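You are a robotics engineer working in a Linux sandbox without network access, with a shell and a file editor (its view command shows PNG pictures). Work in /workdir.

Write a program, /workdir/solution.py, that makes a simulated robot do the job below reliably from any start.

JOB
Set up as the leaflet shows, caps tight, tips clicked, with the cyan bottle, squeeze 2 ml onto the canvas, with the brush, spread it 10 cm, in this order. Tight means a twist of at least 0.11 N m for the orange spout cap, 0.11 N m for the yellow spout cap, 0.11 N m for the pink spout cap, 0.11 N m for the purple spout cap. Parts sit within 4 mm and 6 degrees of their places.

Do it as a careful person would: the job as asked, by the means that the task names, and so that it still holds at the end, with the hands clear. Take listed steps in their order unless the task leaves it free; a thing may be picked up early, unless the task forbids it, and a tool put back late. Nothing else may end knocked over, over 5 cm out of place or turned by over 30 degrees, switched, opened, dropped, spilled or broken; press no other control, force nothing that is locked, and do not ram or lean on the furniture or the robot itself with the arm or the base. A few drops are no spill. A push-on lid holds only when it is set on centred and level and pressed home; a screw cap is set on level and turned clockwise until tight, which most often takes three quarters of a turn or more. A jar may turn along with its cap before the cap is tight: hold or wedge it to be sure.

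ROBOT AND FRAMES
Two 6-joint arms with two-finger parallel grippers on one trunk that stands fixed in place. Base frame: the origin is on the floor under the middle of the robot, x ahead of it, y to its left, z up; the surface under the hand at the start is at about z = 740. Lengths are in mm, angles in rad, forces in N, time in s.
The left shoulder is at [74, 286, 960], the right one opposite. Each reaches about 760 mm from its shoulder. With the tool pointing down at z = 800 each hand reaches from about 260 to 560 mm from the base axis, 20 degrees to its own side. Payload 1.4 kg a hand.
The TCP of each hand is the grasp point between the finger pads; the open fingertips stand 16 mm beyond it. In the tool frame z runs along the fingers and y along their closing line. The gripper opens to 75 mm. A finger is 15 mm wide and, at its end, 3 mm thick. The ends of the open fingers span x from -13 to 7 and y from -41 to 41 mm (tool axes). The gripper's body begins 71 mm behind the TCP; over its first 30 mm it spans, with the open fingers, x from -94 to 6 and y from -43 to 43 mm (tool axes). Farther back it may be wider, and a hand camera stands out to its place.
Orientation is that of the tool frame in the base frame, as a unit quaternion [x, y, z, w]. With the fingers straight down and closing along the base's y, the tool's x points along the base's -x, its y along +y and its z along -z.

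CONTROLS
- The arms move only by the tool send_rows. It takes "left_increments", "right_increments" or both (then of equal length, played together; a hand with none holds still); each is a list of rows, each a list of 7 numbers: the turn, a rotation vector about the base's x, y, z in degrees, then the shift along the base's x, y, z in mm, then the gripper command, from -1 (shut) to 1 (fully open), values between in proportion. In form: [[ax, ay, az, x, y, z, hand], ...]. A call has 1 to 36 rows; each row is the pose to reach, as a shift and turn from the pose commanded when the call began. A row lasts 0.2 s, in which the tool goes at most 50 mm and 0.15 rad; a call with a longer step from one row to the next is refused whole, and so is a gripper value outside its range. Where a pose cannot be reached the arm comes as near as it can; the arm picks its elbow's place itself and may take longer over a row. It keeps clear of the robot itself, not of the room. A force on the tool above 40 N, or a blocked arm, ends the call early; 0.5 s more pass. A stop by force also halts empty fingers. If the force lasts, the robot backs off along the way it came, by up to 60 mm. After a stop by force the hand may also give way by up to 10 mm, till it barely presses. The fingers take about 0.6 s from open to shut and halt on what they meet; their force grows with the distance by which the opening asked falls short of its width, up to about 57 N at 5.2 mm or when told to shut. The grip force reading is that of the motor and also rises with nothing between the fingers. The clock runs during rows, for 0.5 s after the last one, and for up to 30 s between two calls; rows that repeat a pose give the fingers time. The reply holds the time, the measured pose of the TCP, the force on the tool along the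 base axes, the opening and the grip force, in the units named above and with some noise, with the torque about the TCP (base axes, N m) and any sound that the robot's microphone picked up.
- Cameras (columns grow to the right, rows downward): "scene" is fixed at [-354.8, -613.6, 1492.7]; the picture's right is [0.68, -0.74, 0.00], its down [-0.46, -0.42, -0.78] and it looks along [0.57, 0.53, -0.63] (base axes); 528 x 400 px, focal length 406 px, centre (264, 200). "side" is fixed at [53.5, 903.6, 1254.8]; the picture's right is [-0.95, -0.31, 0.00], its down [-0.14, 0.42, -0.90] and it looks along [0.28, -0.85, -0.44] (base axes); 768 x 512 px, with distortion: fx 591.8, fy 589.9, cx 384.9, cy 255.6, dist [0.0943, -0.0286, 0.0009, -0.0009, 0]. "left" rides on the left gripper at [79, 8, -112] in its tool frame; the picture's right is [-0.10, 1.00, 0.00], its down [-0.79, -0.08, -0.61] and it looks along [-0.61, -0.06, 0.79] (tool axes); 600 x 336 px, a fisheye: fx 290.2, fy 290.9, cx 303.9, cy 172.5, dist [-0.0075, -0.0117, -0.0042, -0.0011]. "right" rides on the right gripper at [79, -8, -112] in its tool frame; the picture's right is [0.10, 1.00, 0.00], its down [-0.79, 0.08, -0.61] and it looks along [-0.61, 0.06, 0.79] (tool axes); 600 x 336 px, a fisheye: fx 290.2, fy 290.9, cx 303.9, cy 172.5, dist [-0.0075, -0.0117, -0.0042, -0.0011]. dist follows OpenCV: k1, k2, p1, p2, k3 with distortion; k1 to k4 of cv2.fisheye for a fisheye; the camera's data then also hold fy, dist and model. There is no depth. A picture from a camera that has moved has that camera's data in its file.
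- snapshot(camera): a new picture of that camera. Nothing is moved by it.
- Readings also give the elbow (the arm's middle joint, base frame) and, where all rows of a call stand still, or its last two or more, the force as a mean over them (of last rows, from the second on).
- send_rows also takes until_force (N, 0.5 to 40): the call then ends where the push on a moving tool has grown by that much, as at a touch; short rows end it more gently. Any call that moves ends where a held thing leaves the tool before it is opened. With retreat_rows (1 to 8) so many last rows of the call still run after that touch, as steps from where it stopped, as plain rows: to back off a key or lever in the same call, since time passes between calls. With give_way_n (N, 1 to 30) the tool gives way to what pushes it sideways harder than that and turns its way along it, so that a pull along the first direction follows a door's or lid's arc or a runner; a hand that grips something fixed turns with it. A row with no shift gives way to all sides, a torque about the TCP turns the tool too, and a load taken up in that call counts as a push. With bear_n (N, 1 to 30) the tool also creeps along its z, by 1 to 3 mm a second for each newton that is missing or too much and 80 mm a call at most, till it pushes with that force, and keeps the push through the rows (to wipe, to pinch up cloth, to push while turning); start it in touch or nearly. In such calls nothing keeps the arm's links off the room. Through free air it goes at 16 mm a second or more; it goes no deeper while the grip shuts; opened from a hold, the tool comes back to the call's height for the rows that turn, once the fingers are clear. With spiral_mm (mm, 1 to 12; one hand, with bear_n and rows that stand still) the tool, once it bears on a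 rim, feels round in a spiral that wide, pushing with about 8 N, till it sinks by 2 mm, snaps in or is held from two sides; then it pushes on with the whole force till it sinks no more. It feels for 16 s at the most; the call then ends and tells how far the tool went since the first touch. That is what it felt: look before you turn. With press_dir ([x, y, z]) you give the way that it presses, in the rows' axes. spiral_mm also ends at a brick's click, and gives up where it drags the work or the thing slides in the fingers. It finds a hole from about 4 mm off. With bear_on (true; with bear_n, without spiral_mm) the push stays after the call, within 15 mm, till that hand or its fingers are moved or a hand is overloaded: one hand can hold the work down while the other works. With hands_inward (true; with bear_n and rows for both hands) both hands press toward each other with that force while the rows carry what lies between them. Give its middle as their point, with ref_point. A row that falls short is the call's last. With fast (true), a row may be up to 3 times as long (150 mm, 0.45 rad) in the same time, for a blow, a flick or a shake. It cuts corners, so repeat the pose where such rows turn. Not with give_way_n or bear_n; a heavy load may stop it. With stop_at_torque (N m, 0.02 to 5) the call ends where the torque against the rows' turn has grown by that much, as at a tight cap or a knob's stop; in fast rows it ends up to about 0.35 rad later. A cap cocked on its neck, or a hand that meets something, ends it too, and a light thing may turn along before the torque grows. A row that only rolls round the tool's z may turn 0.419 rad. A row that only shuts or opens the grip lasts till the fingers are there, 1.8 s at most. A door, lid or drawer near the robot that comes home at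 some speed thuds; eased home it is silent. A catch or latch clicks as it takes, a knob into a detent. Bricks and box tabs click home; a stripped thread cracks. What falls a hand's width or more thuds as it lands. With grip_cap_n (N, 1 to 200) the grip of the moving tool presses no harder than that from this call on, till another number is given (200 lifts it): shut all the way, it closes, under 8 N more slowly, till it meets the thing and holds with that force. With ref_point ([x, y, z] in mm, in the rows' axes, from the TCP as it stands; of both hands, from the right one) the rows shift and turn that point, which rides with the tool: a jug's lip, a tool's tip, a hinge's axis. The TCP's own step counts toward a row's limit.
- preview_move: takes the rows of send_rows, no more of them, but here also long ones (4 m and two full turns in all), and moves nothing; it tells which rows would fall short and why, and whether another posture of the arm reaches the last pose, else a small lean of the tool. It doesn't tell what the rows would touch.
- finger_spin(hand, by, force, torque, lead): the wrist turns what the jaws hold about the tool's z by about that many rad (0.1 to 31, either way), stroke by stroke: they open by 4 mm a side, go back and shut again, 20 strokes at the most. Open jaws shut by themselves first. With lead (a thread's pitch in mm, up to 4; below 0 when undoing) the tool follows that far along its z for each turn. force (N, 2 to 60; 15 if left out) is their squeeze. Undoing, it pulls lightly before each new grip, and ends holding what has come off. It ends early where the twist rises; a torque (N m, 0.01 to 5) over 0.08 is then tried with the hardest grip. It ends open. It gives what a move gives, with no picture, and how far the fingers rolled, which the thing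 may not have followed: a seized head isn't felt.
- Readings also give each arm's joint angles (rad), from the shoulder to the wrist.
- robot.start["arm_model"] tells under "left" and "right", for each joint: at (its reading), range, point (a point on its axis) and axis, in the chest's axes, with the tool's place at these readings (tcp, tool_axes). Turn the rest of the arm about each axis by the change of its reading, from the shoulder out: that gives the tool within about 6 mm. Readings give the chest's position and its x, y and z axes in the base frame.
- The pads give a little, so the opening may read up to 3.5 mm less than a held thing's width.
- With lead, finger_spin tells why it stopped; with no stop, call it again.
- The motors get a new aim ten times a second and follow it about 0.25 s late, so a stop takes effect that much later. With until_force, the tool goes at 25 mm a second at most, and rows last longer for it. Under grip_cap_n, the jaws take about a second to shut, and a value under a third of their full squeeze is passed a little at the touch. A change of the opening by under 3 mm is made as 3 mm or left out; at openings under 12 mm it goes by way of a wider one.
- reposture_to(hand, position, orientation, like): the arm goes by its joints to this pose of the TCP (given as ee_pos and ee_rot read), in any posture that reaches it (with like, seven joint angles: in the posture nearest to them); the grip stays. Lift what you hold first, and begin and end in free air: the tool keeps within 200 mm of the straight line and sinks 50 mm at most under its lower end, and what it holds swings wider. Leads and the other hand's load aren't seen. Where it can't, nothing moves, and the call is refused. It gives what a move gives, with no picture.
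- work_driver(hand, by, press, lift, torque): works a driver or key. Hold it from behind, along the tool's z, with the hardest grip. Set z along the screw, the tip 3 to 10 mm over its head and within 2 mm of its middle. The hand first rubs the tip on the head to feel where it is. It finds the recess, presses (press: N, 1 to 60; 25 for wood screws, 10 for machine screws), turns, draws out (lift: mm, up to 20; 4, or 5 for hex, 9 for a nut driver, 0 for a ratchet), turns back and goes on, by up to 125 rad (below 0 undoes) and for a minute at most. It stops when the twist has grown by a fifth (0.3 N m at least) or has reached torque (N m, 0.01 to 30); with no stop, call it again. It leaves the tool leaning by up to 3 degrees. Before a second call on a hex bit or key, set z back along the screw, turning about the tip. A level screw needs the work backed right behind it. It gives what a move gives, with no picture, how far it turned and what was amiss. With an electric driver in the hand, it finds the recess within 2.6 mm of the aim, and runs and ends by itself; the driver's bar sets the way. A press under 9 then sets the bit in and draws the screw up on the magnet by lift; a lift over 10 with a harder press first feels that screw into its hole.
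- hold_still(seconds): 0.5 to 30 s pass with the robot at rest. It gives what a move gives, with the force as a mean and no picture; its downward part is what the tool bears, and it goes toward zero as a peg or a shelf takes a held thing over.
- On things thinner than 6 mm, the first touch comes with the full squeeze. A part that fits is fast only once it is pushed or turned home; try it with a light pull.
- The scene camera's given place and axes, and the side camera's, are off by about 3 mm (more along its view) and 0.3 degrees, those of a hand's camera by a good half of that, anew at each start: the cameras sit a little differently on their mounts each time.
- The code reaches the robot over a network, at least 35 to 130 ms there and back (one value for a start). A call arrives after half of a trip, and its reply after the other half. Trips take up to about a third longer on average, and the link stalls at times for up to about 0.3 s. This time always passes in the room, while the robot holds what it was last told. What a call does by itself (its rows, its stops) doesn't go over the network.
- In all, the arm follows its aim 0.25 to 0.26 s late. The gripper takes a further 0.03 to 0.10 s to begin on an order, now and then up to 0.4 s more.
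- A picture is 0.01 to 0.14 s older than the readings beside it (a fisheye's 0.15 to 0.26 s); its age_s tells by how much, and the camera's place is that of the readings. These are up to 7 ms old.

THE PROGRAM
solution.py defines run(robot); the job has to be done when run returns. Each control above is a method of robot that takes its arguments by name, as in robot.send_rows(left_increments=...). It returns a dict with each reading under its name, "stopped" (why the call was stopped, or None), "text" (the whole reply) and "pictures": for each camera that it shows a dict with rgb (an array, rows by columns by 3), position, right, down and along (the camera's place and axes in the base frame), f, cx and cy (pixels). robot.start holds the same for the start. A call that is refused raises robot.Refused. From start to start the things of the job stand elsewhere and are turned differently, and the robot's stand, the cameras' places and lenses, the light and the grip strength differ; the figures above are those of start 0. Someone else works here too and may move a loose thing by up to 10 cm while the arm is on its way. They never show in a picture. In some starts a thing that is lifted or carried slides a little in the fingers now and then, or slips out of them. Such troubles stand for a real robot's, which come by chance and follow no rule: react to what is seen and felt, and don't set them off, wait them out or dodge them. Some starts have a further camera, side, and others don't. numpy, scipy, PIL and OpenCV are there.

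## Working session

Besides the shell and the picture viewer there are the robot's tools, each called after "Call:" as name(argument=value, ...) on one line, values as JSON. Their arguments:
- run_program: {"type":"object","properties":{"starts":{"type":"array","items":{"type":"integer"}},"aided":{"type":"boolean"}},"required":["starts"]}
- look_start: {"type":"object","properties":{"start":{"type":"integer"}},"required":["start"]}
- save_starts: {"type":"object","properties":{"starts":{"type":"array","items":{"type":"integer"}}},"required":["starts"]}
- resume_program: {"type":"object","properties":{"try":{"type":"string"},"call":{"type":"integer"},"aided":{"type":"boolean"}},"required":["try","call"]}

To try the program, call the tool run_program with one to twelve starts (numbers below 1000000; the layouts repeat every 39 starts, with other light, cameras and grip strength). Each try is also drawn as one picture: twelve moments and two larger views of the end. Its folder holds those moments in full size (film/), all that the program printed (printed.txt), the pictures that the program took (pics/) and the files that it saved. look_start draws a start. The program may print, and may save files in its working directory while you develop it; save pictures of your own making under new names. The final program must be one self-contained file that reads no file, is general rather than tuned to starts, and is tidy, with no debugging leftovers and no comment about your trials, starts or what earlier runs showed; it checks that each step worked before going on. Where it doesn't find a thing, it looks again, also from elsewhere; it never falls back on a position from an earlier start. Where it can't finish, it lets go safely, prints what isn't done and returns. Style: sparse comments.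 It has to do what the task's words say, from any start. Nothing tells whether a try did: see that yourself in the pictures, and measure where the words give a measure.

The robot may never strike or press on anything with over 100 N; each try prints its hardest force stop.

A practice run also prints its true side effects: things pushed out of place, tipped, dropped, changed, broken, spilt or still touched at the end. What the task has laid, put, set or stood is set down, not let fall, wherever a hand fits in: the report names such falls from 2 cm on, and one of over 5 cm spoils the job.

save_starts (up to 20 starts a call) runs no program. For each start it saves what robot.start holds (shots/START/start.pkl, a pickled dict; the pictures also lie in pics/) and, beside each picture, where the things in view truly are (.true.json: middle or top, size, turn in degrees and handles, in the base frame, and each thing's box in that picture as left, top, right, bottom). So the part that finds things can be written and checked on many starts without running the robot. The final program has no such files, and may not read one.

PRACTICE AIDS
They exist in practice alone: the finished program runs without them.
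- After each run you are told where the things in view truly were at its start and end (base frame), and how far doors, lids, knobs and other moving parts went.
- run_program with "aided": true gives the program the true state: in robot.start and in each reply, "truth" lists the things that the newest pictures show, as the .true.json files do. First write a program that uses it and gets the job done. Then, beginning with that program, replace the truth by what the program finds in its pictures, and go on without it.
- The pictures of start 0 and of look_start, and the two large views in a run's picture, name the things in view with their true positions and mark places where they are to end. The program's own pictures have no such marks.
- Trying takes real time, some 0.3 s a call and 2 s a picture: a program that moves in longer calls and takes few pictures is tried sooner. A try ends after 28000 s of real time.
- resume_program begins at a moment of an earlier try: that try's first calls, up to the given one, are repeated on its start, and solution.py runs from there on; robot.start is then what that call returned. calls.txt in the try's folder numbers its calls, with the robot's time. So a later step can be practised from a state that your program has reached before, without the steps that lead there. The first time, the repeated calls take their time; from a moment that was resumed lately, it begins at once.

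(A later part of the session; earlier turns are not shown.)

```bash
cd /workdir; ls; ls w w/src; wc -l w/src/*.py; ls runs | tail -20
```

```text
pics
runs
shots
solution.py
start0
w
w:
a.png
b.png
ba.py
ba_P.npy
build.py
c.png
colors.py
crop.py
d.png
dev.py
devhooks.py
e.png
ed.py
errfit.py
errs.py
exp1.py
exp2.py
exp3.py
fit1.pkl
full.py
geo.py
kin.py
lag.pkl
lib0.py
mont.py
src
startviews.pkl
t1.py
t10.py
t11.py
t12.py
t13.py
t14.py
t15.py
t16.py
t2.py
t3.py
t4.py
t5.py
t6.py
t7.py
t8.py
t9.py
trayfit.py
truth.py
v005.pkl
x1.py
x2.py
x3.py

w/src:
a_base.py
b_view.py
c_things.py
d_arm.py
e_world.py
f_hands.py
  236 w/src/a_base.py
  254 w/src/b_view.py
  262 w/src/c_things.py
  142 w/src/d_arm.py
  285 w/src/e_world.py
  184 w/src/f_hands.py
 1363 total
008_start10
008_start11
008_start12
008_start2
008_start3
008_start4
008_start5
008_start6
008_start7
008_start8
008_start9
009_start1
010_start1
011_start1
012_start0
012_start1
012_start2
013_start0
013_start1
013_start2
```

```bash
cd /workdir/w; cat src/a_base.py src/b_view.py
```

```text
"""Sets up the pour kit as its leaflet shows, squeezes cyan paint onto the canvas and brushes it out.

Lengths are in mm and angles in rad; poses are 4 x 4 matrices in the robot's base frame.
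"""
import cv2
import numpy as np
from scipy import ndimage
from scipy.spatial import ConvexHull
from scipy.spatial.distance import cdist
from scipy.spatial.transform import Rotation

cv2.setNumThreads(1)
DEG = np.pi / 180

# The kit. Places on the tray are given from the middle of its four frames, x toward the rack.
TABLE = 740.0
MAT = TABLE + 13.7
RACK_TOP = MAT + 23.6
FRAMES = [(42.0, -105.0), (42.0, 105.0), (-42.0, -105.0), (-42.0, 105.0)]
HOLES = [(129.8, y) for y in (136.0, 68.0, 0.0, -68.0, -136.0)]
COLOURS = ["orange", "yellow", "pink", "purple"]


class Failed(Exception):
    """A step did not work; the message says how."""


# ---------------------------------------------------------------- geometry

def shift(x, y=0.0, z=0.0):
    x, y, z = np.broadcast_arrays(x, y, z)
    pose = np.tile(np.eye(4), x.shape + (1, 1))
    pose[..., 0, 3], pose[..., 1, 3], pose[..., 2, 3] = x, y, z
    return pose


def turn(axis, angle):
    i, j = {"x": (1, 2), "y": (2, 0), "z": (0, 1)}[axis]
    pose = np.tile(np.eye(4), np.shape(angle) + (1, 1))
    pose[..., i, i] = pose[..., j, j] = np.cos(angle)
    pose[..., j, i], pose[..., i, j] = np.sin(angle), -np.sin(angle)
    return pose


def rigid(position, rotation):
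    pose = shift(*np.moveaxis(np.asarray(position, float), -1, 0))
    pose[..., :3, :3] = rotation
    return pose


def inverse(pose):
    back = np.swapaxes(pose[..., :3, :3], -1, -2)
    return rigid(-(back @ pose[..., :3, 3:])[..., 0], back)


def apply(pose, points):
    return np.asarray(points, float) @ np.swapaxes(pose[..., :3, :3], -1, -2) + pose[..., None, :3, 3]


def nudged(pose, step):
    """Shifts a pose by step[:3] and turns it about its own origin by step[3:], both in the outer axes."""
    step = np.asarray(step, float)
    spin = Rotation.from_rotvec(step[..., 3:].reshape(-1, 3)).as_matrix().reshape(step.shape[:-1] + (3, 3))
    return rigid(pose[..., :3, 3] + step[..., :3], spin @ pose[..., :3, :3])


def difference(a, b):
    """The step that takes pose b to pose a."""
    spin = a[..., :3, :3] @ np.swapaxes(b[..., :3, :3], -1, -2)
    vector = Rotation.from_matrix(spin.reshape(-1, 3, 3)).as_rotvec().reshape(spin.shape[:-1])
    return np.concatenate([a[..., :3, 3] - b[..., :3, 3], vector], -1)


def norm(vector):
    return np.linalg.norm(vector, axis=-1)


def wrap(angle, period=2 * np.pi):
    return (angle + period / 2) % period - period / 2


def heading(pose):
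    return np.arctan2(pose[..., 1, 0], pose[..., 0, 0])


def lean(pose):
    return np.arccos(np.clip(pose[..., 2, 2], -1, 1))


def spread(shifts, turns):
    """A covariance for a pose step."""
    return np.diag(np.r_[np.broadcast_to(shifts, 3), np.broadcast_to(turns, 3) * DEG] ** 2)


def grid(*axes):
    return np.stack([a.ravel() for a in np.meshgrid(*axes, indexing="ij")], -1).astype(float)


def hand_pose(position, azimuth, tilt):
    """The fingers close level and point toward the azimuth, tilted up from straight down."""
    position = np.moveaxis(np.asarray(position, float), -1, 0)
    return shift(*position) @ turn("z", azimuth) @ turn("y", np.pi - np.asarray(tilt))


# ---------------------------------------------------------------- the arms' geometry and its errors

JOINT_LOW = np.array([-1.3, -1.45, 0.5, -1.5, -1.45, -2.02])
JOINT_HIGH = np.array([1.3, 1.98, 2.98, 1.5, 1.45, 2.02])
FLANGE = turn("y", np.pi / 2) @ shift(44.0, 0.0, 166.3)
UPPER_ARM, FOREARM, FOREARM_BEND = 264.0, np.hypot(245.0, 60.0), np.arctan2(60.0, 245.0)
FEET = {"left": shift(60.0, 300.0, 960.0), "right": shift(60.0, -300.0, 960.0)}
MOUNTS = {"left": rigid((78.8, 7.8, -111.9), Rotation.from_quat((-0.21724, -0.23975, 0.70098, 0.63558)).as_matrix()),
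          "right": rigid((78.8, -7.8, -113.6), Rotation.from_quat((-0.23938, -0.21736, 0.6357, 0.70095)).as_matrix())}


def links(q):
    """Frames of shoulder, elbow, wrist pitch, wrist yaw and tool, from the arm's foot."""
    shoulder = turn("z", q[..., 0]) @ shift(20.0)
    elbow = shoulder @ turn("y", q[..., 1]) @ shift(0.0, 0.0, UPPER_ARM)
    pitch = elbow @ turn("y", q[..., 2] - np.pi / 2) @ shift(245.0, 0.0, 60.0)
    yaw = pitch @ turn("y", q[..., 3]) @ shift(74.0)
    return shoulder, elbow, pitch, yaw, yaw @ turn("z", q[..., 4]) @ turn("x", q[..., 5]) @ FLANGE


def solve_joints(pose):
    """Joint angles for a tool pose given from the arm's foot; an arm that is too short comes out stretched."""
    wrist = pose @ inverse(FLANGE)
    x, y, z = np.moveaxis(wrist[..., :3, 3], -1, 0)
    azimuth = np.arctan2(y, x)
    m = turn("z", -azimuth) @ wrist
    pitch = np.arctan2(-m[..., 2, 0], m[..., 0, 0])
    out, up = np.hypot(x, y) - 20.0 - 74.0 * np.cos(pitch), z + 74.0 * np.sin(pitch)
    bend = np.arccos(np.clip((out ** 2 + up ** 2 - UPPER_ARM ** 2 - FOREARM ** 2) / (2 * UPPER_ARM * FOREARM), -1, 1))
    shoulder = np.arctan2(out, up) - np.arctan2(FOREARM * np.sin(bend), UPPER_ARM + FOREARM * np.cos(bend))
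    elbow = bend + FOREARM_BEND
    return np.stack([azimuth, shoulder, elbow, wrap(pitch + np.pi / 2 - shoulder - elbow),
                     np.arcsin(np.clip(m[..., 1, 0], -1, 1)), np.arctan2(-m[..., 1, 2], m[..., 1, 1])], -1)


def joint_room(q):
    """How far the joints are from their stops; a nearly straight elbow counts by the tilt of the hand it allows."""
    stretch = (511.6 - 516.0 * np.cos((q[..., 2] - FOREARM_BEND) / 2)) / 240
    return np.minimum(np.minimum(q - JOINT_LOW, JOINT_HIGH - q).min(-1), stretch)


def gravity_load(q):
    """Rough torque of the arm's own weight on each joint, in N m."""
    shoulder, elbow, pitch, yaw, tool = links(q)
    at = [frame[..., :3, 3] for frame in (shoulder, elbow, pitch, yaw)]
    hand = (tool @ shift(-39.0, 0.0, -86.0))[..., :3, 3]
    masses = [(1.4, (at[0] + at[1]) / 2), (1.0, (at[1] + at[2]) / 2), (0.9, at[3]), (0.7, hand)]
    axes = [shoulder[..., :3, 1]] * 3 + [yaw[..., :3, 2], tool[..., :3, 2]]
    load = [np.zeros(q.shape[:-1])]
    for k, axis in enumerate(axes):
        j = min(k, 3)
        moment = sum(mass * (place - at[j]) for mass, place in masses[j:])
        load.append(9.81e-3 * (moment[..., 0] * axis[..., 1] - moment[..., 1] * axis[..., 0]))
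    return np.stack(load, -1)


class Calibration:
    """A Kalman filter for where the hands and the tray truly are, fed by pictures of the tray.

    Each arm has its joints' offsets, sag under load and play, a shift of its foot and a step of its camera.
    The tray's place and heading come last.
    """
    GUESS = np.r_[np.zeros(6), np.array([0, 0.05, 0.05, 0.3, 0.2, 0.1, 0.09, 0, 0, 0, 0, 0.05]) * DEG, np.zeros(9)]
    DOUBT = np.r_[np.array([1.5, 1.5, 2, 2.5, 2, 3, 0.001, 0.05, 0.08, 0.2, 0.2, 0.2]) * DEG, np.full(6, 0.04 * DEG),
                  np.full(3, 8.0), np.full(3, 1.2), np.full(3, 0.15 * DEG)]
    JITTER = np.array([0.07, 0.05, 0.06, 0.1, 0.1, 0.12]) * DEG
    SCALE = np.r_[DOUBT, DOUBT, 70.0, 90.0, 3 * DEG]

    def __init__(self):
        self.x = np.r_[self.GUESS, self.GUESS, 450.0, 50.0, 0.0]
        self.covariance = np.diag(self.SCALE ** 2)

    def part(self, side, x=None):
        x = self.x if x is None else x
        return x[..., :27] if side == "left" else x[..., 27:54]

    def tray(self, x=None):
        x = self.x if x is None else x
        return shift(x[..., -3], x[..., -2]) @ turn("z", x[..., -1])

    def mount(self, side, x=None):
        return nudged(MOUNTS[side], self.part(side, x)[..., 21:])

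    def foot(self, side, x=None):
        return shift(*np.moveaxis(self.part(side, x)[..., 18:21], -1, 0)) @ FEET[side]

    def joint_error(self, side, q, drift, x=None):
        part = self.part(side, x)
        return part[..., :6] + part[..., 6:12] * gravity_load(q) - part[..., 12:18] * drift

    def tool(self, side, q, drift=0.0, trim=0.0, x=None):
        return self.foot(side, x) @ links(q + self.joint_error(side, q, drift, x) + trim)[-1]

    def motors(self, side, pose, drift=0.0, trim=0.0):
        true = solve_joints(inverse(self.foot(side)) @ pose)
        return true - self.joint_error(side, true - self.part(side)[:6], drift) - trim

    def camera(self, side, q, drift, x):
        """The camera's pose against the tray at x, its derivatives by the state, and its jitter."""
        x = x + np.vstack([np.zeros(len(x)), np.diag(self.SCALE * 1e-4)])
        poses = self.tray() @ inverse(self.tray(x)) @ self.tool(side, q, drift, x=x) @ self.mount(side, x)
        slope = (difference(poses[1:], poses[0]) / (self.SCALE[:, None] * 1e-4)).T
        joints = self.part(side, slope)[:, :6]
        return poses[0], slope, joints @ np.diag(self.JITTER ** 2) @ joints.T + spread(0.3, 0.04)

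    def expect(self, side, q, drift):
        pose, slope, jitter = self.camera(side, q, drift, self.x)
        return pose, slope @ self.covariance @ slope.T + jitter

    def loosen_tray(self, slide, twist):
        self.covariance[-3:, -3:] += np.diag([slide, slide, twist * DEG]) ** 2

    def learn(self, side, q, drift, pose, information, pull):
        """Takes in a sighting: a cost with gradient `pull` and curvature `information` at a camera pose.

        Gives the camera's pose against the updated tray.
        """
        x = self.x
        for _ in range(3):
            expected, slope, jitter = self.camera(side, q, drift, x)
            soften = np.linalg.inv(np.eye(6) + information @ (slope @ self.covariance @ slope.T + jitter))
            gain = self.covariance @ slope.T @ soften
            x = self.x - gain @ (information @ (difference(expected, pose) + slope @ (self.x - x)) + pull)
        covariance = self.covariance - gain @ information @ slope @ self.covariance
        pose = self.tray(x) @ inverse(self.tray()) @ pose
        self.x, self.covariance = x, (covariance + covariance.T) / 2
        return pose

    def trim(self, side, q, drift, pose):
        """The joints' passing error that explains a measured camera pose."""
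        expected, slope, jitter = self.camera(side, q, drift, self.x)
        return self.JITTER ** 2 * (self.part(side, slope)[:, :6].T @ np.linalg.solve(jitter, difference(pose, expected)))


# ---------------------------------------------------------------- pictures

# Hue, its tolerance, and the least vividness.
PAINTS = {"orange": (21, 12, 0.43), "yellow": (49, 12, 0.43), "pink": (331, 22, 0.21), "purple": (268, 20, 0.28),
          "sky": (213, 9, 0.29), "teal": (213, 19, 0.17), "marble": (300, 0, 0)}


def finger_hulls(gap):
    """Convex pieces of the fingers and of their rail, in the tool frame."""
    tip = [(5.5, 0, 16.5), (5.5, 3, 16.5), (-6, 0, 14), (-6, 3, 14)]
    knee = [(5.5, 0, -11), (5.5, 7.5, -11), (-26, 0, -11), (-26, 5, -11)]
    root = [(5.5, 0, -69), (5.5, 26, -48), (5.5, 26, -69), (-48, 0, -46), (-60, 0, -69), (-60, 26, -69)]
    pieces = [(np.array(piece, float) + (0, gap / 2, 0)) * (1, side, 1)
              for piece in (tip + knee, knee + root) for side in (1, -1)]
    return pieces + [grid((-40, 6), (-44, 44), (-59, -100))]


class View:
    """One picture with its lens, its pose and a mask of the pixels that show the room."""

    def __init__(self, picture, pose=None, doubt=None):
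        self.rgb = np.asarray(picture["rgb"])[..., :3]
        self.focal = np.array([picture["f"], picture.get("fy") or picture["f"]], float)
        self.centre = np.array([picture["cx"], picture["cy"]], float)
        self.fisheye = picture.get("model") == "fisheye"
        self.dist = np.zeros(5) if picture.get("dist") is None else np.asarray(picture["dist"], float)
        self.pose = self.stated_pose(picture) if pose is None else pose
        self.doubt = spread(4.0, 0.4) if doubt is None else doubt
        self.clear = np.ones(self.rgb.shape[:2], np.uint8)
        if self.fisheye:
            self.clear = cv2.circle(self.clear * 0, tuple(map(int, self.centre)), int(1.03 * self.focal[0]), 1, -1)
        self.white = np.percentile(self.rgb[self.clear > 0], 75, axis=0).astype(np.float32) + 1
        self.cache = {}

    @staticmethod
    def stated_pose(picture):
        axes = np.array([picture["right"], picture["down"], picture["along"]], float).T
        return rigid(picture["position"], Rotation.from_matrix(axes).as_matrix())

    @property
    def eye(self):
        return self.pose[:3, 3]

    def project(self, points, pose=None):
        x, y, z = np.moveaxis(apply(inverse(self.pose if pose is None else pose), points), -1, 0)
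        k = self.dist
        if self.fisheye:
            radius = np.hypot(x, y) + 1e-9
            angle = np.arctan2(radius, z)
            a2 = np.minimum(angle, 1.2) ** 2
            scale = angle * (1 + a2 * (k[0] + a2 * (k[1] + a2 * (k[2] + a2 * k[3])))) / radius
            u, v = x * scale, y * scale
        else:
            u, v = x / np.maximum(z, 1.0), y / np.maximum(z, 1.0)
            r2 = np.minimum(u * u + v * v, 1.5)
            scale = 1 + r2 * (k[0] + r2 * (k[1] + r2 * k[4]))
            u, v = (u * scale + 2 * k[2] * u * v + k[3] * (r2 + 2 * u * u),
                    v * scale + 2 * k[3] * u * v + k[2] * (r2 + 2 * v * v))
        return np.stack([u, v], -1) * self.focal + self.centre

    def on_level(self, pixels, z):
        """Where the pixels' rays meet the level z."""
        flat = (np.asarray(pixels, float) - self.centre) / self.focal
        seen = norm(flat)[..., None] + 1e-9
        true, k = seen, self.dist
        for _ in range(6):
            t2 = np.minimum(true, 1.2) ** 2
            true = seen / (1 + t2 * (k[0] + t2 * (k[1] + t2 * (k[2] + t2 * k[3] if self.fisheye else k[4]))))
        angle = true if self.fisheye else np.arctan(true)
        rays = np.concatenate([flat / seen * np.sin(angle), np.cos(angle)], -1) @ self.pose[:3, :3].T
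        reach = (z - self.eye[2]) / np.minimum(rays[..., 2:], -1e-3)
        return self.eye + rays * reach

    @staticmethod
    def sample(image, pixels, smooth=True):
        flat = np.clip(pixels, -9e3, 9e3).astype(np.float32).reshape(-1, pixels.shape[-2], 2)
        values = cv2.remap(image, flat[..., 0], flat[..., 1], cv2.INTER_LINEAR if smooth else cv2.INTER_NEAREST)
        return values.reshape(pixels.shape[:-1] + image.shape[2:])

    def sees(self, points):
        return self.sample(self.clear, self.project(points), False) > 0

    def silhouette(self, hulls, grow=0, pose=None):
        mask = np.zeros_like(self.clear)
        for hull in hulls:
            pixels = np.clip(self.project(hull, pose), -2e3, 2e3)
            cv2.fillConvexPoly(mask, cv2.convexHull(np.round(pixels * 8).astype(np.int32)), 1, shift=3)
        return cv2.dilate(mask, np.ones((2 * grow + 1,) * 2, np.uint8)) if grow else mask

    def balance(self, points):
        """Takes the white balance from points on the bare table; tells whether enough of them were in view."""
        colours = self.sample(self.rgb, self.project(points), False)[self.sees(points)].astype(float)
        colours = colours[(colours.min(1) > 60) & (np.ptp(colours, axis=1) < 0.4 * colours.max(1)) & (colours[:, 0] > 0.95 * colours[:, 2])]
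        if len(colours) < 40:
            return False
        unclipped = colours[colours.max(1) < 248]
        logs = np.log(unclipped if len(unclipped) > 15 else colours)
        self.white = (np.exp(np.median(logs - logs[:, 1:2], 0)) * np.median(colours[:, 1])).astype(np.float32)
        self.cache = {}
        return True

    def layer(self, name):
        """Derived images: 'colour' (the table is 1), 'light', 'blue', 'hue', 'vivid', or where a paint shows."""
        if name not in self.cache:
            if name == "colour":
                value = cv2.GaussianBlur(self.rgb.astype(np.float32), (0, 0), 0.6) / self.white
            elif name == "light":
                value = self.layer("colour").mean(2)
            elif name == "blue":
                colour = self.layer("colour") + 0.06
                value = np.log(colour[..., 2] / colour[..., 0])
            elif name == "hue":
                value = cv2.cvtColor(self.layer("colour"), cv2.COLOR_RGB2HSV)[..., 0]
            elif name == "vivid":
                colour = self.layer("colour")
                value = np.ptp(colour, axis=2) / (colour.max(2) + 0.08)
            elif name == "marble":
                value = cv2.GaussianBlur(self.tint(name), (0, 0), 1.0) / (self.layer("light") + 0.3)
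                value = cv2.morphologyEx(np.clip((value - 0.01) / 0.025, 0, 1), cv2.MORPH_CLOSE, np.ones((7, 7), np.uint8))
            elif name == "hollow":
                light = self.layer("light") + 0.05
                shade = np.log(cv2.morphologyEx(light, cv2.MORPH_CLOSE, np.ones((81, 81), np.uint8)) / light)
                value = np.clip(shade / 0.7, 0, 1) * np.clip((0.2 - self.layer("vivid")) / 0.08, 0, 1)
            else:
                hue, width, vivid = PAINTS[name]
                near = np.clip((width - np.abs(wrap(self.layer("hue") - hue, 360))) / 6 + 0.5, 0, 1)
                value = near * np.clip((self.layer("vivid") - vivid) / 0.12 + 0.5, 0, 1)
            self.cache[name] = value.astype(np.float32)
        return self.cache[name]

    def tint(self, paint):
        """A linear measure of a paint, whose edges stay in place under blur."""
        if paint == "hollow":
            return -0.5 * self.layer("light")
        weights = np.cos((PAINTS[paint][0] - np.array([0, 120, 240])) * DEG) / 1.5
        return self.layer("colour") @ weights.astype(np.float32)

    def profiles(self, image, pixels, normals, reach):
        """Samples across edges at every half pixel; also tells which samples are clear."""
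        steps = np.arange(-reach, reach + 0.1, 0.5)
        line = pixels[:, None] + steps[:, None] * normals[:, None]
        return steps, self.sample(image, line), self.sample(self.clear, line, False) > 0


def peaks(score, steps):
    """The place and height of each row's maximum, and whether it is a true peak."""
    rows = np.arange(len(score))
    best = score[:, 1:-1].argmax(1) + 1
    a, b, c = score[rows, best - 1], score[rows, best], score[rows, best + 1]
    place = steps[best] + np.clip(0.25 * (a - c) / np.minimum(a - 2 * b + c, -1e-9), -0.5, 0.5)
    return place, b, (b >= a) & (b >= c)


def robust(residual, scale):
    return 1 / (1 + (residual / scale) ** 2)


# ---------------------------------------------------------------- the tray as a landmark

def tray_lines():
    """Points on the tray's lines, the way across each line, and its kind: frame, mat's edge, hole, rack's back."""
    rows = []
    for x, y in FRAMES:
        for side, along in grid((1, -1), np.linspace(-16, 16, 5)):
            rows += [(x + side * 25.2, y + along, MAT + 2.6, 1, 0, 0), (x + along, y + side * 25.2, MAT + 2.6, 0, 1, 0)]
    rows += [(-77.25, y, MAT, 1, 0, 1) for y in np.linspace(-150, 150, 24)]
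    rows += [(x, side * 165.7, MAT, 0, -side, 1) for x, side in grid(np.linspace(-65, 70, 12), (1, -1))]
    for x, y in HOLES:
        for angle in np.arange(20) * np.pi / 10:
            c, s = np.cos(angle), np.sin(angle)
            rows.append((x + 23.1 * c, y + 23.1 * s, RACK_TOP, c, s, 2))
    rows += [(167.3, y, RACK_TOP, 1, 0, 3) for y in np.linspace(-160, 160, 24)]
    rows += [(x, side * 175.55, RACK_TOP, 0, side, 3) for x, side in grid(np.linspace(103, 158, 6), (1, -1))]
    rows = np.array(rows)
    return rows[:, :3], np.c_[rows[:, 3:5], np.zeros(len(rows))], rows[:, 5].astype(int)


TRAY_POINTS, TRAY_ACROSS, TRAY_KINDS = tray_lines()
BARE_TABLE = np.vstack([grid(np.arange(-150, 280, 15), np.arange(-600, -200, 15), [TABLE]),
                        grid(np.arange(-170, 0, 15), np.arange(190, 480, 15), [TABLE]),
                        grid(np.arange(-180, -100, 15), np.arange(-200, 190, 15), [TABLE])])


def tray_match(view, tray, cameras, hidden):
    """How much the picture looks like the tray from each of the camera poses."""
    if "tray" not in view.cache:
        light, blue = view.layer("light"), view.layer("blue")
        dark = cv2.morphologyEx(light, cv2.MORPH_CLOSE, np.ones((25, 25), np.uint8)) - light
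        view.cache["tray"] = [cv2.GaussianBlur(image * view.clear * (1 - hidden), (0, 0), 1.5)
                              for image in (dark, np.clip(blue, -0.3, 0.25))]
    dark, blue = view.cache["tray"]
    terms = [(dark, TRAY_POINTS[TRAY_KINDS == 0][::3], 3.0), (dark, np.c_[HOLES, np.full(5, RACK_TOP)], 0.7),
             (blue, grid(np.linspace(-68, 68, 5), np.linspace(-155, 155, 9), [MAT]), 1.5),
             (blue, grid((101, 160), np.linspace(-165, 165, 14), [RACK_TOP]), -1.0)]
    return sum(weight * view.sample(image, view.project(apply(tray, points), cameras)).mean(-1)
               for image, points, weight in terms)


def search(score, covariance, count=800, rounds=8):
    """Cross-entropy search for the step with the best score."""
    rng = np.random.default_rng(0)
    mean, scale = np.zeros(len(covariance)), covariance * 2.0
    precision = np.linalg.inv(covariance)
    for _ in range(rounds):
        steps = rng.multivariate_normal(mean, scale, count)
        value = score(steps) - 0.004 * ((steps @ precision) * steps).sum(1)
        best = steps[np.argsort(-value)[:count // 8]]
        mean, scale = best.mean(0), 0.3 * scale + 0.7 * np.cov(best.T)
    return mean


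def tray_edges(view, pose, tray, reach, hidden):
    points, across = apply(tray, TRAY_POINTS), TRAY_ACROSS @ tray[:3, :3].T
    pixels = view.project(points, pose)
    along = view.project(points + np.cross(across, (0, 0, 1)), pose) - pixels
    normals = along[:, ::-1] * (1, -1) / (norm(along)[:, None] + 1e-9)
    width = (normals * (view.project(points + across, pose) - pixels)).sum(1)
    normals *= np.sign(width)[:, None]
    steps, light, clear = view.profiles(view.layer("light"), pixels, normals, reach + 3)
    blue = view.profiles(view.layer("blue"), pixels, normals, reach + 3)[1]
    ridge = np.clip(6 * np.abs(width), 3.0, 8.0).mean()
    kinds = TRAY_KINDS[:, None]
    score = np.select([kinds == 0, kinds == 2], [ndimage.gaussian_filter1d(light, ridge, order=2) * ridge ** 2,
                                                 ndimage.gaussian_filter1d(light, 1.5, order=1) * 2],
                      ndimage.gaussian_filter1d(blue, 1.5, order=1) * 2)
    offset, height, good = peaks(score[:, 5:-5], steps[5:-5])
    offset -= np.array([0.0, 0.31, -0.22, -0.22])[TRAY_KINDS]
    visible = clear.all(1) & (np.abs(width) > 0.15)
    if hidden is not None:
        visible &= view.sample(hidden, pixels, False) == 0
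    good &= visible & (height > 0.025)
    return points[good], (pixels + offset[:, None] * normals)[good], normals[good], visible.sum()


def fit_camera(view, tray, start=None, hidden=None, reaches=(5, 3, 2)):
    """Refines a view's pose on the tray's lines. Gives pose, information, pull and the share of lines that fit."""
    pose = view.pose if start is None else start
    precision = np.linalg.inv(view.doubt)
    probes = np.diag([0.01] * 3 + [1e-4] * 3)
    for reach in reaches:
        points, pixels, normals, visible = tray_edges(view, pose, tray, reach, hidden)
        if visible < 30:
            return None
        for _ in range(3):
            poses = nudged(pose, np.vstack([np.zeros(6), probes]))
            residuals = ((view.project(points, poses) - pixels) * normals).sum(-1)
            residual, slope = residuals[0], (residuals[1:] - residuals[0]).T / probes.diagonal()
            weight = robust(residual, 0.22 * reach) / 0.7 ** 2
            information, pull = slope.T @ (slope * weight[:, None]), slope.T @ (weight * residual)
            step = -np.linalg.solve(information + precision, pull + precision @ difference(pose, view.pose))
            pose, pull = nudged(pose, step), pull + information @ step
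    return pose, information, pull, (np.abs(residual) < 0.6).sum() / visible
```

```bash
cd /workdir/w; cat src/c_things.py src/d_arm.py
```

```text
# ---------------------------------------------------------------- things

class Piece:
    """A convex body. Its paint names the layer that shows its outline; an inlay is a mark on another piece."""

    def __init__(self, points, paint=None, inlay=False):
        self.points, self.paint, self.inlay = np.asarray(points, float), paint, inlay
        self.planes = np.unique(ConvexHull(self.points).equations.round(5), axis=0)


def drum(low, low_radius, high, high_radius, paint=None, inlay=False):
    angle = np.arange(24) * np.pi / 12
    rings = [np.c_[r * np.cos(angle), r * np.sin(angle), np.full(24, z)] for z, r in ((low, low_radius), (high, high_radius))]
    return Piece(np.vstack(rings), paint, inlay)


def block(xs, ys, zs, paint=None):
    return Piece(grid(*(np.linspace(a, b, 2 + int(abs(b - a) // 40)) for a, b in (xs, ys)), zs), paint)


def oval_bar(sections, paint):
    angle = np.arange(12) * np.pi / 6
    return Piece(np.vstack([np.c_[np.full(12, x), wide * np.cos(angle), 7.5 + thick * np.sin(angle)]
                            for x, wide, thick in sections]), paint)


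def pieces_of(kind, paint):
    """A thing's origin is under its middle; that of the brush is under its neck, with x toward the bristles."""
    if kind == "riser":
        body = Piece(np.vstack([grid((-h, h), (-h, h), [z]) for h, z in ((21.75, 5.7), (17.1, 55), (17.05, 59.2), (16, 60))]), paint)
        foot = np.vstack([grid((h - 9.4, h), (h - 9.4, h), [z]) for h, z in ((22.3, 0.9), (21.75, 5.7))])
        return [body] + [Piece(foot * (x, y, 1), paint) for x, y in grid((1, -1), (1, -1))]
    if kind == "bottle":
        return [drum(2.1, 21.9, 81.2, 21.9, paint), drum(81.2, 21.9, 90.8, 14.4, paint), drum(90.8, 14.4, 94.4, 14.2, paint),
                drum(94.4, 11.8, 110, 11.8), drum(109.5, 9.3, 110, 9.3, paint, True)]
    if kind == "cap":
        return [drum(0.2, 16, 15.3, 16, paint), drum(15.3, 7.6, 29, 6.2, paint), drum(29, 4.5, 40, 2, paint)]
    if kind == "tip":
        return [drum(0.2, 6.2, 15.5, 6.4, paint), drum(15.5, 6.4, 18.5, 4.3, paint)]
    if kind == "cup":
        return [drum(0, 20, 59.5, 25), drum(59.3, 23.5, 59.9, 23.5, paint, True)]
    if kind == "squeeze bottle":
        return [drum(0, 21, 84, 21, paint), drum(84, 21, 110, 19), drum(110, 16, 128, 16), drum(128, 4.5, 158, 2)]
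    if kind == "canvas":
        return [block((-63.1, 63.1), (-126.6, 126.6), (-0.5, 17.6), paint)]
    if kind == "brush":
        return [oval_bar([(-88, 4, 3), (-84, 8.5, 5), (-74, 11, 6), (-55, 12.2, 6.5), (-35, 11.2, 6.3), (0, 8.2, 5.5)], paint),
                oval_bar([(0, 8.2, 5.5), (34, 18.5, 6.5)], paint), oval_bar([(34, 20, 7.5), (70, 20, 7.5)], "yellow"),
                block((70, 122), (-19.5, 19.5), (2, 13))]
    if kind == "stand":
        return [block((-50, 50), (-70, 70), (0, 50))]
    return [block((-87, 167), (-175, 175), (TABLE, MAT)), block((95, 167), (-175, 175), (MAT, RACK_TOP))]


class Thing:
    """A part of the kit. It rides on its carrier (the tray, a hand or another thing), if it has one."""

    def __init__(self, name, kind, paint=None, pieces=None):
        self.name, self.kind, self.paint = name, kind, paint
        self.pieces = pieces or pieces_of(kind, paint)
        self.points = np.vstack([piece.points for piece in self.pieces])
        self.middle = (self.points.min(0) + self.points.max(0)) / 2
        self.radius = norm(self.points - self.middle).max()
        self.carrier, self.local, self.doubt = None, None, None
        self.fold = {"riser": 4, "canvas": 1, "brush": 1}.get(kind, 36)
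        self.convincing = 0.3 if kind == "cup" else 0.45
        self.lost = True

    @property
    def pose(self):
        return self.local if self.carrier is None or self.local is None else self.carrier.pose @ self.local

    def put(self, pose, carrier=None):
        self.carrier, self.local = carrier, pose if carrier is None else inverse(carrier.pose) @ pose

    def rides_on(self, other):
        return self.carrier is other or isinstance(self.carrier, Thing) and self.carrier.rides_on(other)

    def hulls(self):
        return [apply(self.pose, piece.points) for piece in self.pieces]

    def balls(self):
        """Rows of centre and radius that roughly fill the thing."""
        low, high = self.points.min(0), self.points.max(0)
        counts = (high - low) // 44 * 2 + 1 + 2 * (np.arange(3) == 2)
        centres = low + (grid(*map(np.arange, counts)) + 0.5) / counts * (high - low)
        return np.c_[centres, np.maximum(-self.distance(centres, np.eye(4)), 0) + 6]

    def distance(self, points, pose=None):
        """How far points lie outside the thing; too little near its corners, and only rough when far."""
        local = apply(inverse(self.pose if pose is None else pose), points)
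        distance = norm(local - np.clip(local, self.points.min(0), self.points.max(0)))
        near = distance < 60
        inside = np.min([(local[near] @ piece.planes[:, :3].T + piece.planes[:, 3]).max(-1) for piece in self.pieces], 0)
        distance[near] = np.where(distance[near] > 0, np.maximum(inside, distance[near]), inside)
        return distance


def pierces(piece, eye, targets, grow, beyond):
    """Whether the rays from the eye to the targets (and on past them, with `beyond`) pass through a piece."""
    height = piece.planes[:, :3] @ eye + piece.planes[:, 3] - grow
    rate = (targets - eye) @ piece.planes[:, :3].T + 1e-12
    enter = np.where(rate < 0, -height / rate, 0.0).max(1)
    return (enter < np.where(rate > 0, -height / rate, np.inf).min(1)) & ((enter < 1) | beyond)


def outline(view, thing, pose, others=(), spacing=2.5):
    """Visible stretches of a thing's painted outline: (paint, points, outward normals, depth of paint) for each."""
    eye = apply(inverse(pose), view.eye)[0]
    distance = norm(thing.middle - eye)
    ahead = (thing.middle - eye) / distance
    across = np.linalg.svd(ahead[None])[2][1:]
    pixel = distance / view.focal[0]
    near = []
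    for other in others:
        there = inverse(other.pose) @ pose
        offset = apply(inverse(there), other.middle)[0] - eye
        if other is not thing and norm(np.cross(offset, ahead)) < other.radius + thing.radius * max(offset @ ahead / distance, 1):
            near += [(piece, there, piece.paint) for piece in other.pieces if not piece.inlay]
    stretches = []
    for piece in thing.pieces:
        depth = (piece.points - eye) @ ahead
        if piece.paint is None or depth.min() < 10 or piece.inlay and eye[2] - piece.points[0, 2] < 0.3 * distance:
            continue
        flat = ((piece.points - eye) @ across.T / depth[:, None] * distance).astype(np.float32)
        order = cv2.convexHull(flat, returnPoints=False)[:, 0]
        corners, loop = piece.points[np.r_[order, order[0]]], flat[np.r_[order, order[0]]]
        length = np.r_[0, np.cumsum(norm(np.diff(loop, axis=0)))]
        count = int(np.clip(length[-1] / pixel / spacing, 10, 80))
        at = (np.arange(count) + 0.5) / count * length[-1]
        points = np.stack([np.interp(at, length, c) for c in corners.T], 1)
        normals = np.cross(np.diff(corners, axis=0)[np.searchsorted(length, at) - 1], points - eye)
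        normals *= np.sign((normals * (points - piece.points.mean(0))).sum(1))[:, None] / (norm(normals)[:, None] + 1e-9)
        outside = points + normals * pixel * 1.5
        shown = view.sees(apply(pose, outside)) & view.sees(apply(pose, points - normals * pixel * 1.5))
        for other in thing.pieces:
            if other is not piece and not other.inlay and not piece.inlay:
                shown &= ~pierces(other, eye, outside, 0.0, True)
        for other, there, paint in near:
            shown &= ~pierces(other, apply(there, eye)[0], apply(there, points + (eye - points) * 4 / distance),
                              0.5 * pixel, paint == piece.paint)
        if shown.any():
            width = 2 * cv2.contourArea(loop) / length[-1]
            stretches.append((piece.paint, points[shown], normals[shown], np.clip(0.35 * width, 1.5 * pixel, 12 * pixel)))
    return stretches


def contrast(view, stretches, poses):
    """The summed step of paint across an outline at each pose, and the number of its points."""
    total, count = np.zeros(poses.shape[:-2]), 0
    for paint, points, normals, depth in stretches:
        pairs = view.project(apply(poses, np.vstack([points - normals * depth, points + normals * depth * 0.8])))
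        inner, outer = np.split(view.sample(view.layer(paint), pairs), 2, -1)
        total, count = total + (inner - outer).sum(-1), count + len(points)
    return total, count


def likeness(thing, pose, views, others):
    """How well the pictures show a thing at a pose (up to 1), and on how many outline points that rests."""
    scores = np.array([contrast(view, outline(view, thing, pose, others), pose) for view in views], float)
    return scores[:, 0].sum() / max(scores[:, 1].sum(), 1), scores[:, 1].sum()


def thing_edges(view, thing, pose, others, reach):
    found = []
    for paint, points, normals, _ in outline(view, thing, pose, others):
        pixels = view.project(apply(pose, points))
        outward = view.project(apply(pose, points + normals)) - pixels
        outward /= norm(outward)[:, None] + 1e-9
        steps, share, clear = view.profiles(view.layer(paint), pixels, outward, reach + 2.5)
        if reach > 2.5 and paint != "hollow":
            offset, height, good = peaks(-ndimage.gaussian_filter1d(share, 2.0, order=1)[:, 4:-4], steps[4:-4])
            good &= height > 0.06
        else:
            tint = view.profiles(view.tint(paint), pixels, outward, reach + 2.5)[1]
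            offset, height, good = peaks(-ndimage.gaussian_filter1d(tint, 1.5, order=1)[:, 4:-4], steps[4:-4])
            good &= (share[:, :6].max(1) - share[:, -4:].min(1) > (0.1 if paint == "hollow" else 0.45))
        good &= clear[np.arange(len(good)), np.searchsorted(steps, offset + 1.5)]
        found.append(np.c_[points, pixels + (offset[:, None] + 0.35) * outward, outward][good])
    return np.vstack(found + [np.zeros((0, 7))])


def fit_thing(thing, guess, doubt, views, others, start=None, reaches=(6, 3, 2)):
    """Refines a pose on the outlines in the views; gives the pose and its covariance."""
    pose, prior = guess if start is None else start, np.linalg.inv(doubt)
    probes = np.diag([0.01] * 3 + [1e-4] * 3)
    curvature = prior
    for reach in reaches:
        sightings = [(view, thing_edges(view, thing, pose, others, reach)) for view in views]
        for _ in range(3):
            curvature, pull = prior, prior @ difference(pose, guess)
            poses = nudged(pose, np.vstack([np.zeros(6), probes]))
            for view, edges in sightings:
                if len(edges) < 6:
                    continue
                residuals = ((view.project(apply(poses, edges[:, :3])) - edges[:, 3:5]) * edges[:, 5:]).sum(-1)
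                # The seventh unknown is the outline's growth by blur and shading.
                slope = np.c_[(residuals[1:] - residuals[0]).T / probes.diagonal(), np.ones(len(edges))]
                weighted = slope.T * robust(residuals[0], 0.35 * reach) / 0.7 ** 2
                lever = np.eye(6)
                lever[:3, 3:] = np.cross(pose[:3, 3] - view.eye, np.eye(3))
                slack = np.diag([0.0] * 6 + [0.35 ** 2])
                slack[:6, :6] = lever @ view.doubt @ lever.T
                weighted = np.linalg.solve(np.eye(7) + weighted @ slope @ slack, weighted)[:6]
                curvature, pull = curvature + weighted @ slope[:, :6], pull + weighted @ residuals[0]
            pose = nudged(pose, -np.linalg.solve(curvature, pull))
    return pose, np.linalg.inv(curvature)


def resting(thing, slide):
    """The doubt of a thing that stands on a known level."""
    return spread((slide, slide, 0.3), (0.05, 0.05, 0.01 if thing.fold > 4 else 2 * slide))


HEADINGS = {"riser": np.arange(0, 90, 15), "canvas": np.arange(-30, 31, 6), "brush": np.arange(0, 360, 10)}


def candidates(thing, view, level, others):
    """Places where a blob of the thing's paint might be the thing, as (place, radius of doubt)."""
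    mask = (view.layer(thing.paint) > 0.6) & (view.clear > 0)
    mask &= view.silhouette([hull for other in others if other is not thing
                             and (other.paint == thing.paint or other.kind not in ("riser", "bottle", "cap", "tip"))
                             for hull in other.hulls()], 2) == 0
    mask = cv2.morphologyEx(mask.astype(np.uint8), cv2.MORPH_OPEN, np.ones((2, 2), np.uint8))
    painted = np.vstack([piece.points for piece in thing.pieces if piece.paint == thing.paint])
    _, _, stats, centres = cv2.connectedComponentsWithStats(mask)
    for area, centre in zip(stats[1:, 4], centres[1:]):
        place = view.on_level(centre, level + (painted[:, 2].min() + painted[:, 2].max()) / 2)
        if area >= 10 and norm(place - view.eye) < 900:
            pixels = view.project(painted + (place[0], place[1], level))
            ratio = area / max(cv2.contourArea(cv2.convexHull(pixels.astype(np.float32))), 1.0)
            if 0.2 < ratio < 3.5:
                yield place, 5 + thing.radius * (0.5 if 0.6 < ratio < 1.3 else 0.9)


def find(thing, views, level, others, allowed):
    """The best sighting of a thing that stands on a level, as (likeness, pose, covariance); None if there is none."""
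    best, tried, steps = None, [], grid(*[np.linspace(-1, 1, 15)] * 2)
    for view in views:
        for place, radius in candidates(thing, view, level, others):
            if not allowed(place) or any(norm(place[:2] - old) < 0.5 * thing.radius for old in tried):
                continue
            options = []
            for angle in HEADINGS.get(thing.kind, [0]):
                pose = shift(place[0], place[1], level) @ turn("z", angle * DEG)
                poses = shift(*(steps * radius).T) @ pose
                total, count = contrast(view, outline(view, thing, pose, others, 5.0), poses)
                options.append((total.max() / (count + 3), poses[total.argmax()]))
            score, pose = max(options, key=lambda option: option[0])
            if score < 0.25:
                continue
            pose = fit_thing(thing, pose, resting(thing, 10.0), [view], others, reaches=(8, 4))[0]
            pose, covariance = fit_thing(thing, pose, resting(thing, 10.0), views, others)
            score, count = likeness(thing, pose, views, others)
            if score > 0.3:
                tried.append(pose[:2, 3])
            score *= count / (count + 5)
            if allowed(pose[:3, 3]) and (best is None or score > best[0]):
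                best = score, pose, covariance
    return best


# ---------------------------------------------------------------- moving an arm

STIFFNESS = np.array([80.0, 80.0, 80.0, 10.0, 10.0, 10.0])
FRICTION = np.array([4.5, 11.0, -11.0, 9.0, -5.0, 4.5]) * 1e-3
FINGER_BALLS = np.array([(3.5, 1.5, 14.5, 2), (-4, 1.5, 12.5, 2), (2.5, 2.5, 3, 3), (-12, 2.5, 1, 3), (1.5, 4, -11, 5),
                         (-10, 4, -11, 5), (-22, 3, -12, 5), (-2, 8, -28, 10), (-28, 5, -28, 9), (-7, 13, -50, 16),
                         (-35, 10, -52, 16), (-7, 13, -64, 16), (-55, 10, -64, 18)], float)
HAND_BALLS = np.vstack([np.c_[grid((-12, -44, -76), (-26, 0, 26), [-86]), np.full(9, 23)],
                        [(-44, 0, -115, 36), (-44, 0, -150, 38), (8, 0, -113, 13), (32, 0, -113, 12), (56, 0, -113, 12)]])


class Slipped(Failed):
    """The thing has left the fingers."""


def ramp(length, stride):
    """Shares of a way for successive rows, easing in and out."""
    count = max(int(np.ceil(length / stride)), 1)
    speeds = np.r_[0.5, np.ones(count - 1), 0.5] if count < 3 else np.r_[0.35, 0.7, np.ones(count - 2), 0.65, 0.3]
    return np.cumsum(speeds) / speeds.sum()


class Arm:
    """One arm. Its joints are springs with friction, so a force is made by aiming them past their goals."""

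    def __init__(self, robot, calibration, side):
        self.robot, self.calibration, self.side = robot, calibration, side
        self.read(robot.start)
        self.goal, self.aim, self.opening = self.q, self.q, self.gap
        self.drift, self.trim, self.bias, self.bare_bias = np.zeros((4, 6))
        self.force = np.zeros(3)
        self.held = None

    def read(self, reply):
        pose = rigid(reply[self.side + "_ee_pos"], Rotation.from_quat(reply[self.side + "_ee_rot"]).as_matrix())
        self.q = solve_joints(inverse(FEET[self.side]) @ pose)
        self.gap = reply[self.side + "_finger_gap"]

    @property
    def pose(self):
        return self.calibration.tool(self.side, self.q, self.drift, self.trim)

    @property
    def target(self):
        return self.calibration.tool(self.side, self.goal, self.drift, self.trim)

    def motors(self, poses):
        return self.calibration.motors(self.side, poses, self.drift, self.trim)

    def balls(self, q, gap, load=True):
        """Centres and radii of balls that cover the fingers, the hand, what it holds, and the arm."""
        frames = links(q + self.calibration.joint_error(self.side, q, 0.0) + self.trim)
        shoulder, elbow, pitch, yaw, tool = (self.calibration.foot(self.side) @ frame for frame in frames)
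        finger = FINGER_BALLS + (0, gap / 2, 0, 0)
        hand = np.vstack([np.stack([finger, finger * (1, -1, 1, 1)], 1).reshape(-1, 4), HAND_BALLS,
                          np.r_[self.calibration.mount(self.side)[:3, 3], 18]])
        if load and self.held is not None:
            filling = self.held.balls()
            hand = np.vstack([hand, np.c_[apply(self.held.local, filling[:, :3]), filling[:, 3]]])
        centres = [apply(tool, hand[:, :3]), apply(yaw, [(0, 0, 0), (0, 0, 35)]),
                   apply(pitch, [(0, 0, 0)]), apply(elbow @ turn("y", q[..., 2] - np.pi / 2), grid((0, 60, 120, 180), [0], [50])),
                   apply(shoulder @ turn("y", q[..., 1]), grid([0], [0], (140, 200, 264)))]
        return np.concatenate(centres, -2), np.r_[hand[:, 3], np.full(10, 45.0)]

    def windup(self, q, force):
        """How far the aims must lead the joints for the tool to exert a force."""
        places = links(q[..., None, :] + np.vstack([np.zeros(6), np.eye(6) * 1e-5]))[-1][..., :3, 3]
        return ((places[..., 1:, :] - places[..., :1, :]) * force[..., None, :]).sum(-1) / 1e-2 / STIFFNESS

    def play(self, path, opening=None, force=None, rest=0, shake=0.0, **options):
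        """Goes through joint angles, one set a row; the force changes evenly on the way. Tells if it got through."""
        path, force = np.array(path), self.force if force is None else np.asarray(force, float)
        if joint_room(path).min() < min(joint_room(self.goal), 0) - 0.01:
            raise Failed("a place is out of reach")
        aims = path + self.windup(path, np.linspace(self.force, force, len(path) + 1)[1:]) + self.bias + shake
        for q in path:
            self.drift, self.goal = np.clip(self.drift + (q - self.goal) / 0.0016, -1, 1), q
        self.force = force
        self.opening = self.opening if opening is None else opening
        return self.send(list(aims) + [aims[-1]] * rest, **options)

    def send(self, aims, **options):
        rows, last = [], self.aim
        for aim in np.clip(aims, JOINT_LOW - 0.03, JOINT_HIGH + 0.03):
            step = difference(*links(np.array([aim, last]))[-1])
            rows += list(np.linspace(last, aim, 2 + int(max(norm(step[:3]) / 47, norm(step[3:]) / 0.14)))[1:])
            last = aim
        for part in np.array_split(np.array(rows), 1 + (len(rows) - 1) // 36):
            steps = difference(links(part)[-1], links(self.aim)[-1])
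            increments = np.c_[steps[:, 3:] / DEG, steps[:, :3], np.full(len(part), np.clip(self.opening / 37.5 - 1, -1, 1))]
            reply = self.robot.send_rows(**{self.side + "_increments": increments.tolist()}, **options)
            self.read(reply)
            self.aim = part[-1]
            DEV.sent(self, reply, options)  # dev
            if reply["stopped"]:
                self.aim = self.goal = self.q
                self.bias, self.force = np.zeros(6), np.zeros(3)
                return False
        return True

    def follow(self, corners, stride=36.0, **options):
        """Goes straight in joint space from corner to corner."""
        corners = np.vstack([self.goal, corners])
        length = np.r_[0, np.cumsum(joint_way(corners[:-1], corners[1:]) + 1e-6)]
        at = ramp(length[-1], stride) * length[-1]
        return self.play(np.stack([np.interp(at, length, c) for c in corners.T], 1), **options)

    def glide(self, pose, stride=12.0, **options):
        """Goes straight to a pose."""
        step = difference(pose, self.target)
        shares = ramp(max(norm(step[:3]), 250 * norm(step[3:])), stride)
        return self.play(self.motors(nudged(self.target, shares[:, None] * step)), **options)

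    def wiggle(self, path, amplitudes):
        """Goes along a path with a shake that takes the friction out of the joints."""
        shake = np.outer(np.r_[amplitudes * (-1) ** np.arange(len(path)), 0], FRICTION)
        through = self.play(np.vstack([path, path[-1]]), shake=shake)
        self.drift = np.zeros(6)
        return through

    def settle(self, pose):
        """Comes to rest at a near pose, and learns from the miss."""
        self.drift = np.zeros(6)
        want = self.motors(pose)
        lead = int(joint_way(self.goal, want) / 10)
        path = np.vstack([np.linspace(self.goal, want, lead + 2)[1:], np.tile(want, (10, 1))])
        if self.wiggle(path, np.r_[np.zeros(lead), np.linspace(2.3, 0.5, 11)]):
            miss = difference(pose, self.pose)
            DEV.note("settle", miss * (1, 1, 1, 1000, 1000, 1000))  # dev
            if norm(miss[:3]) < 20:
                self.bias = self.bias + np.interp(norm(miss[:2]), (0.8, 2.5), (0.3, 0.8)) * (want - self.q)

    def grip(self, opening, squeeze=None):
        self.opening = opening
        return self.send([self.aim], **({} if squeeze is None else {"grip_cap_n": squeeze}))


def joint_way(a, b):
    """About how far the hand goes between two sets of joint angles."""
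    return norm((a - b) * (450, 400, 350, 330, 330, 300))
```

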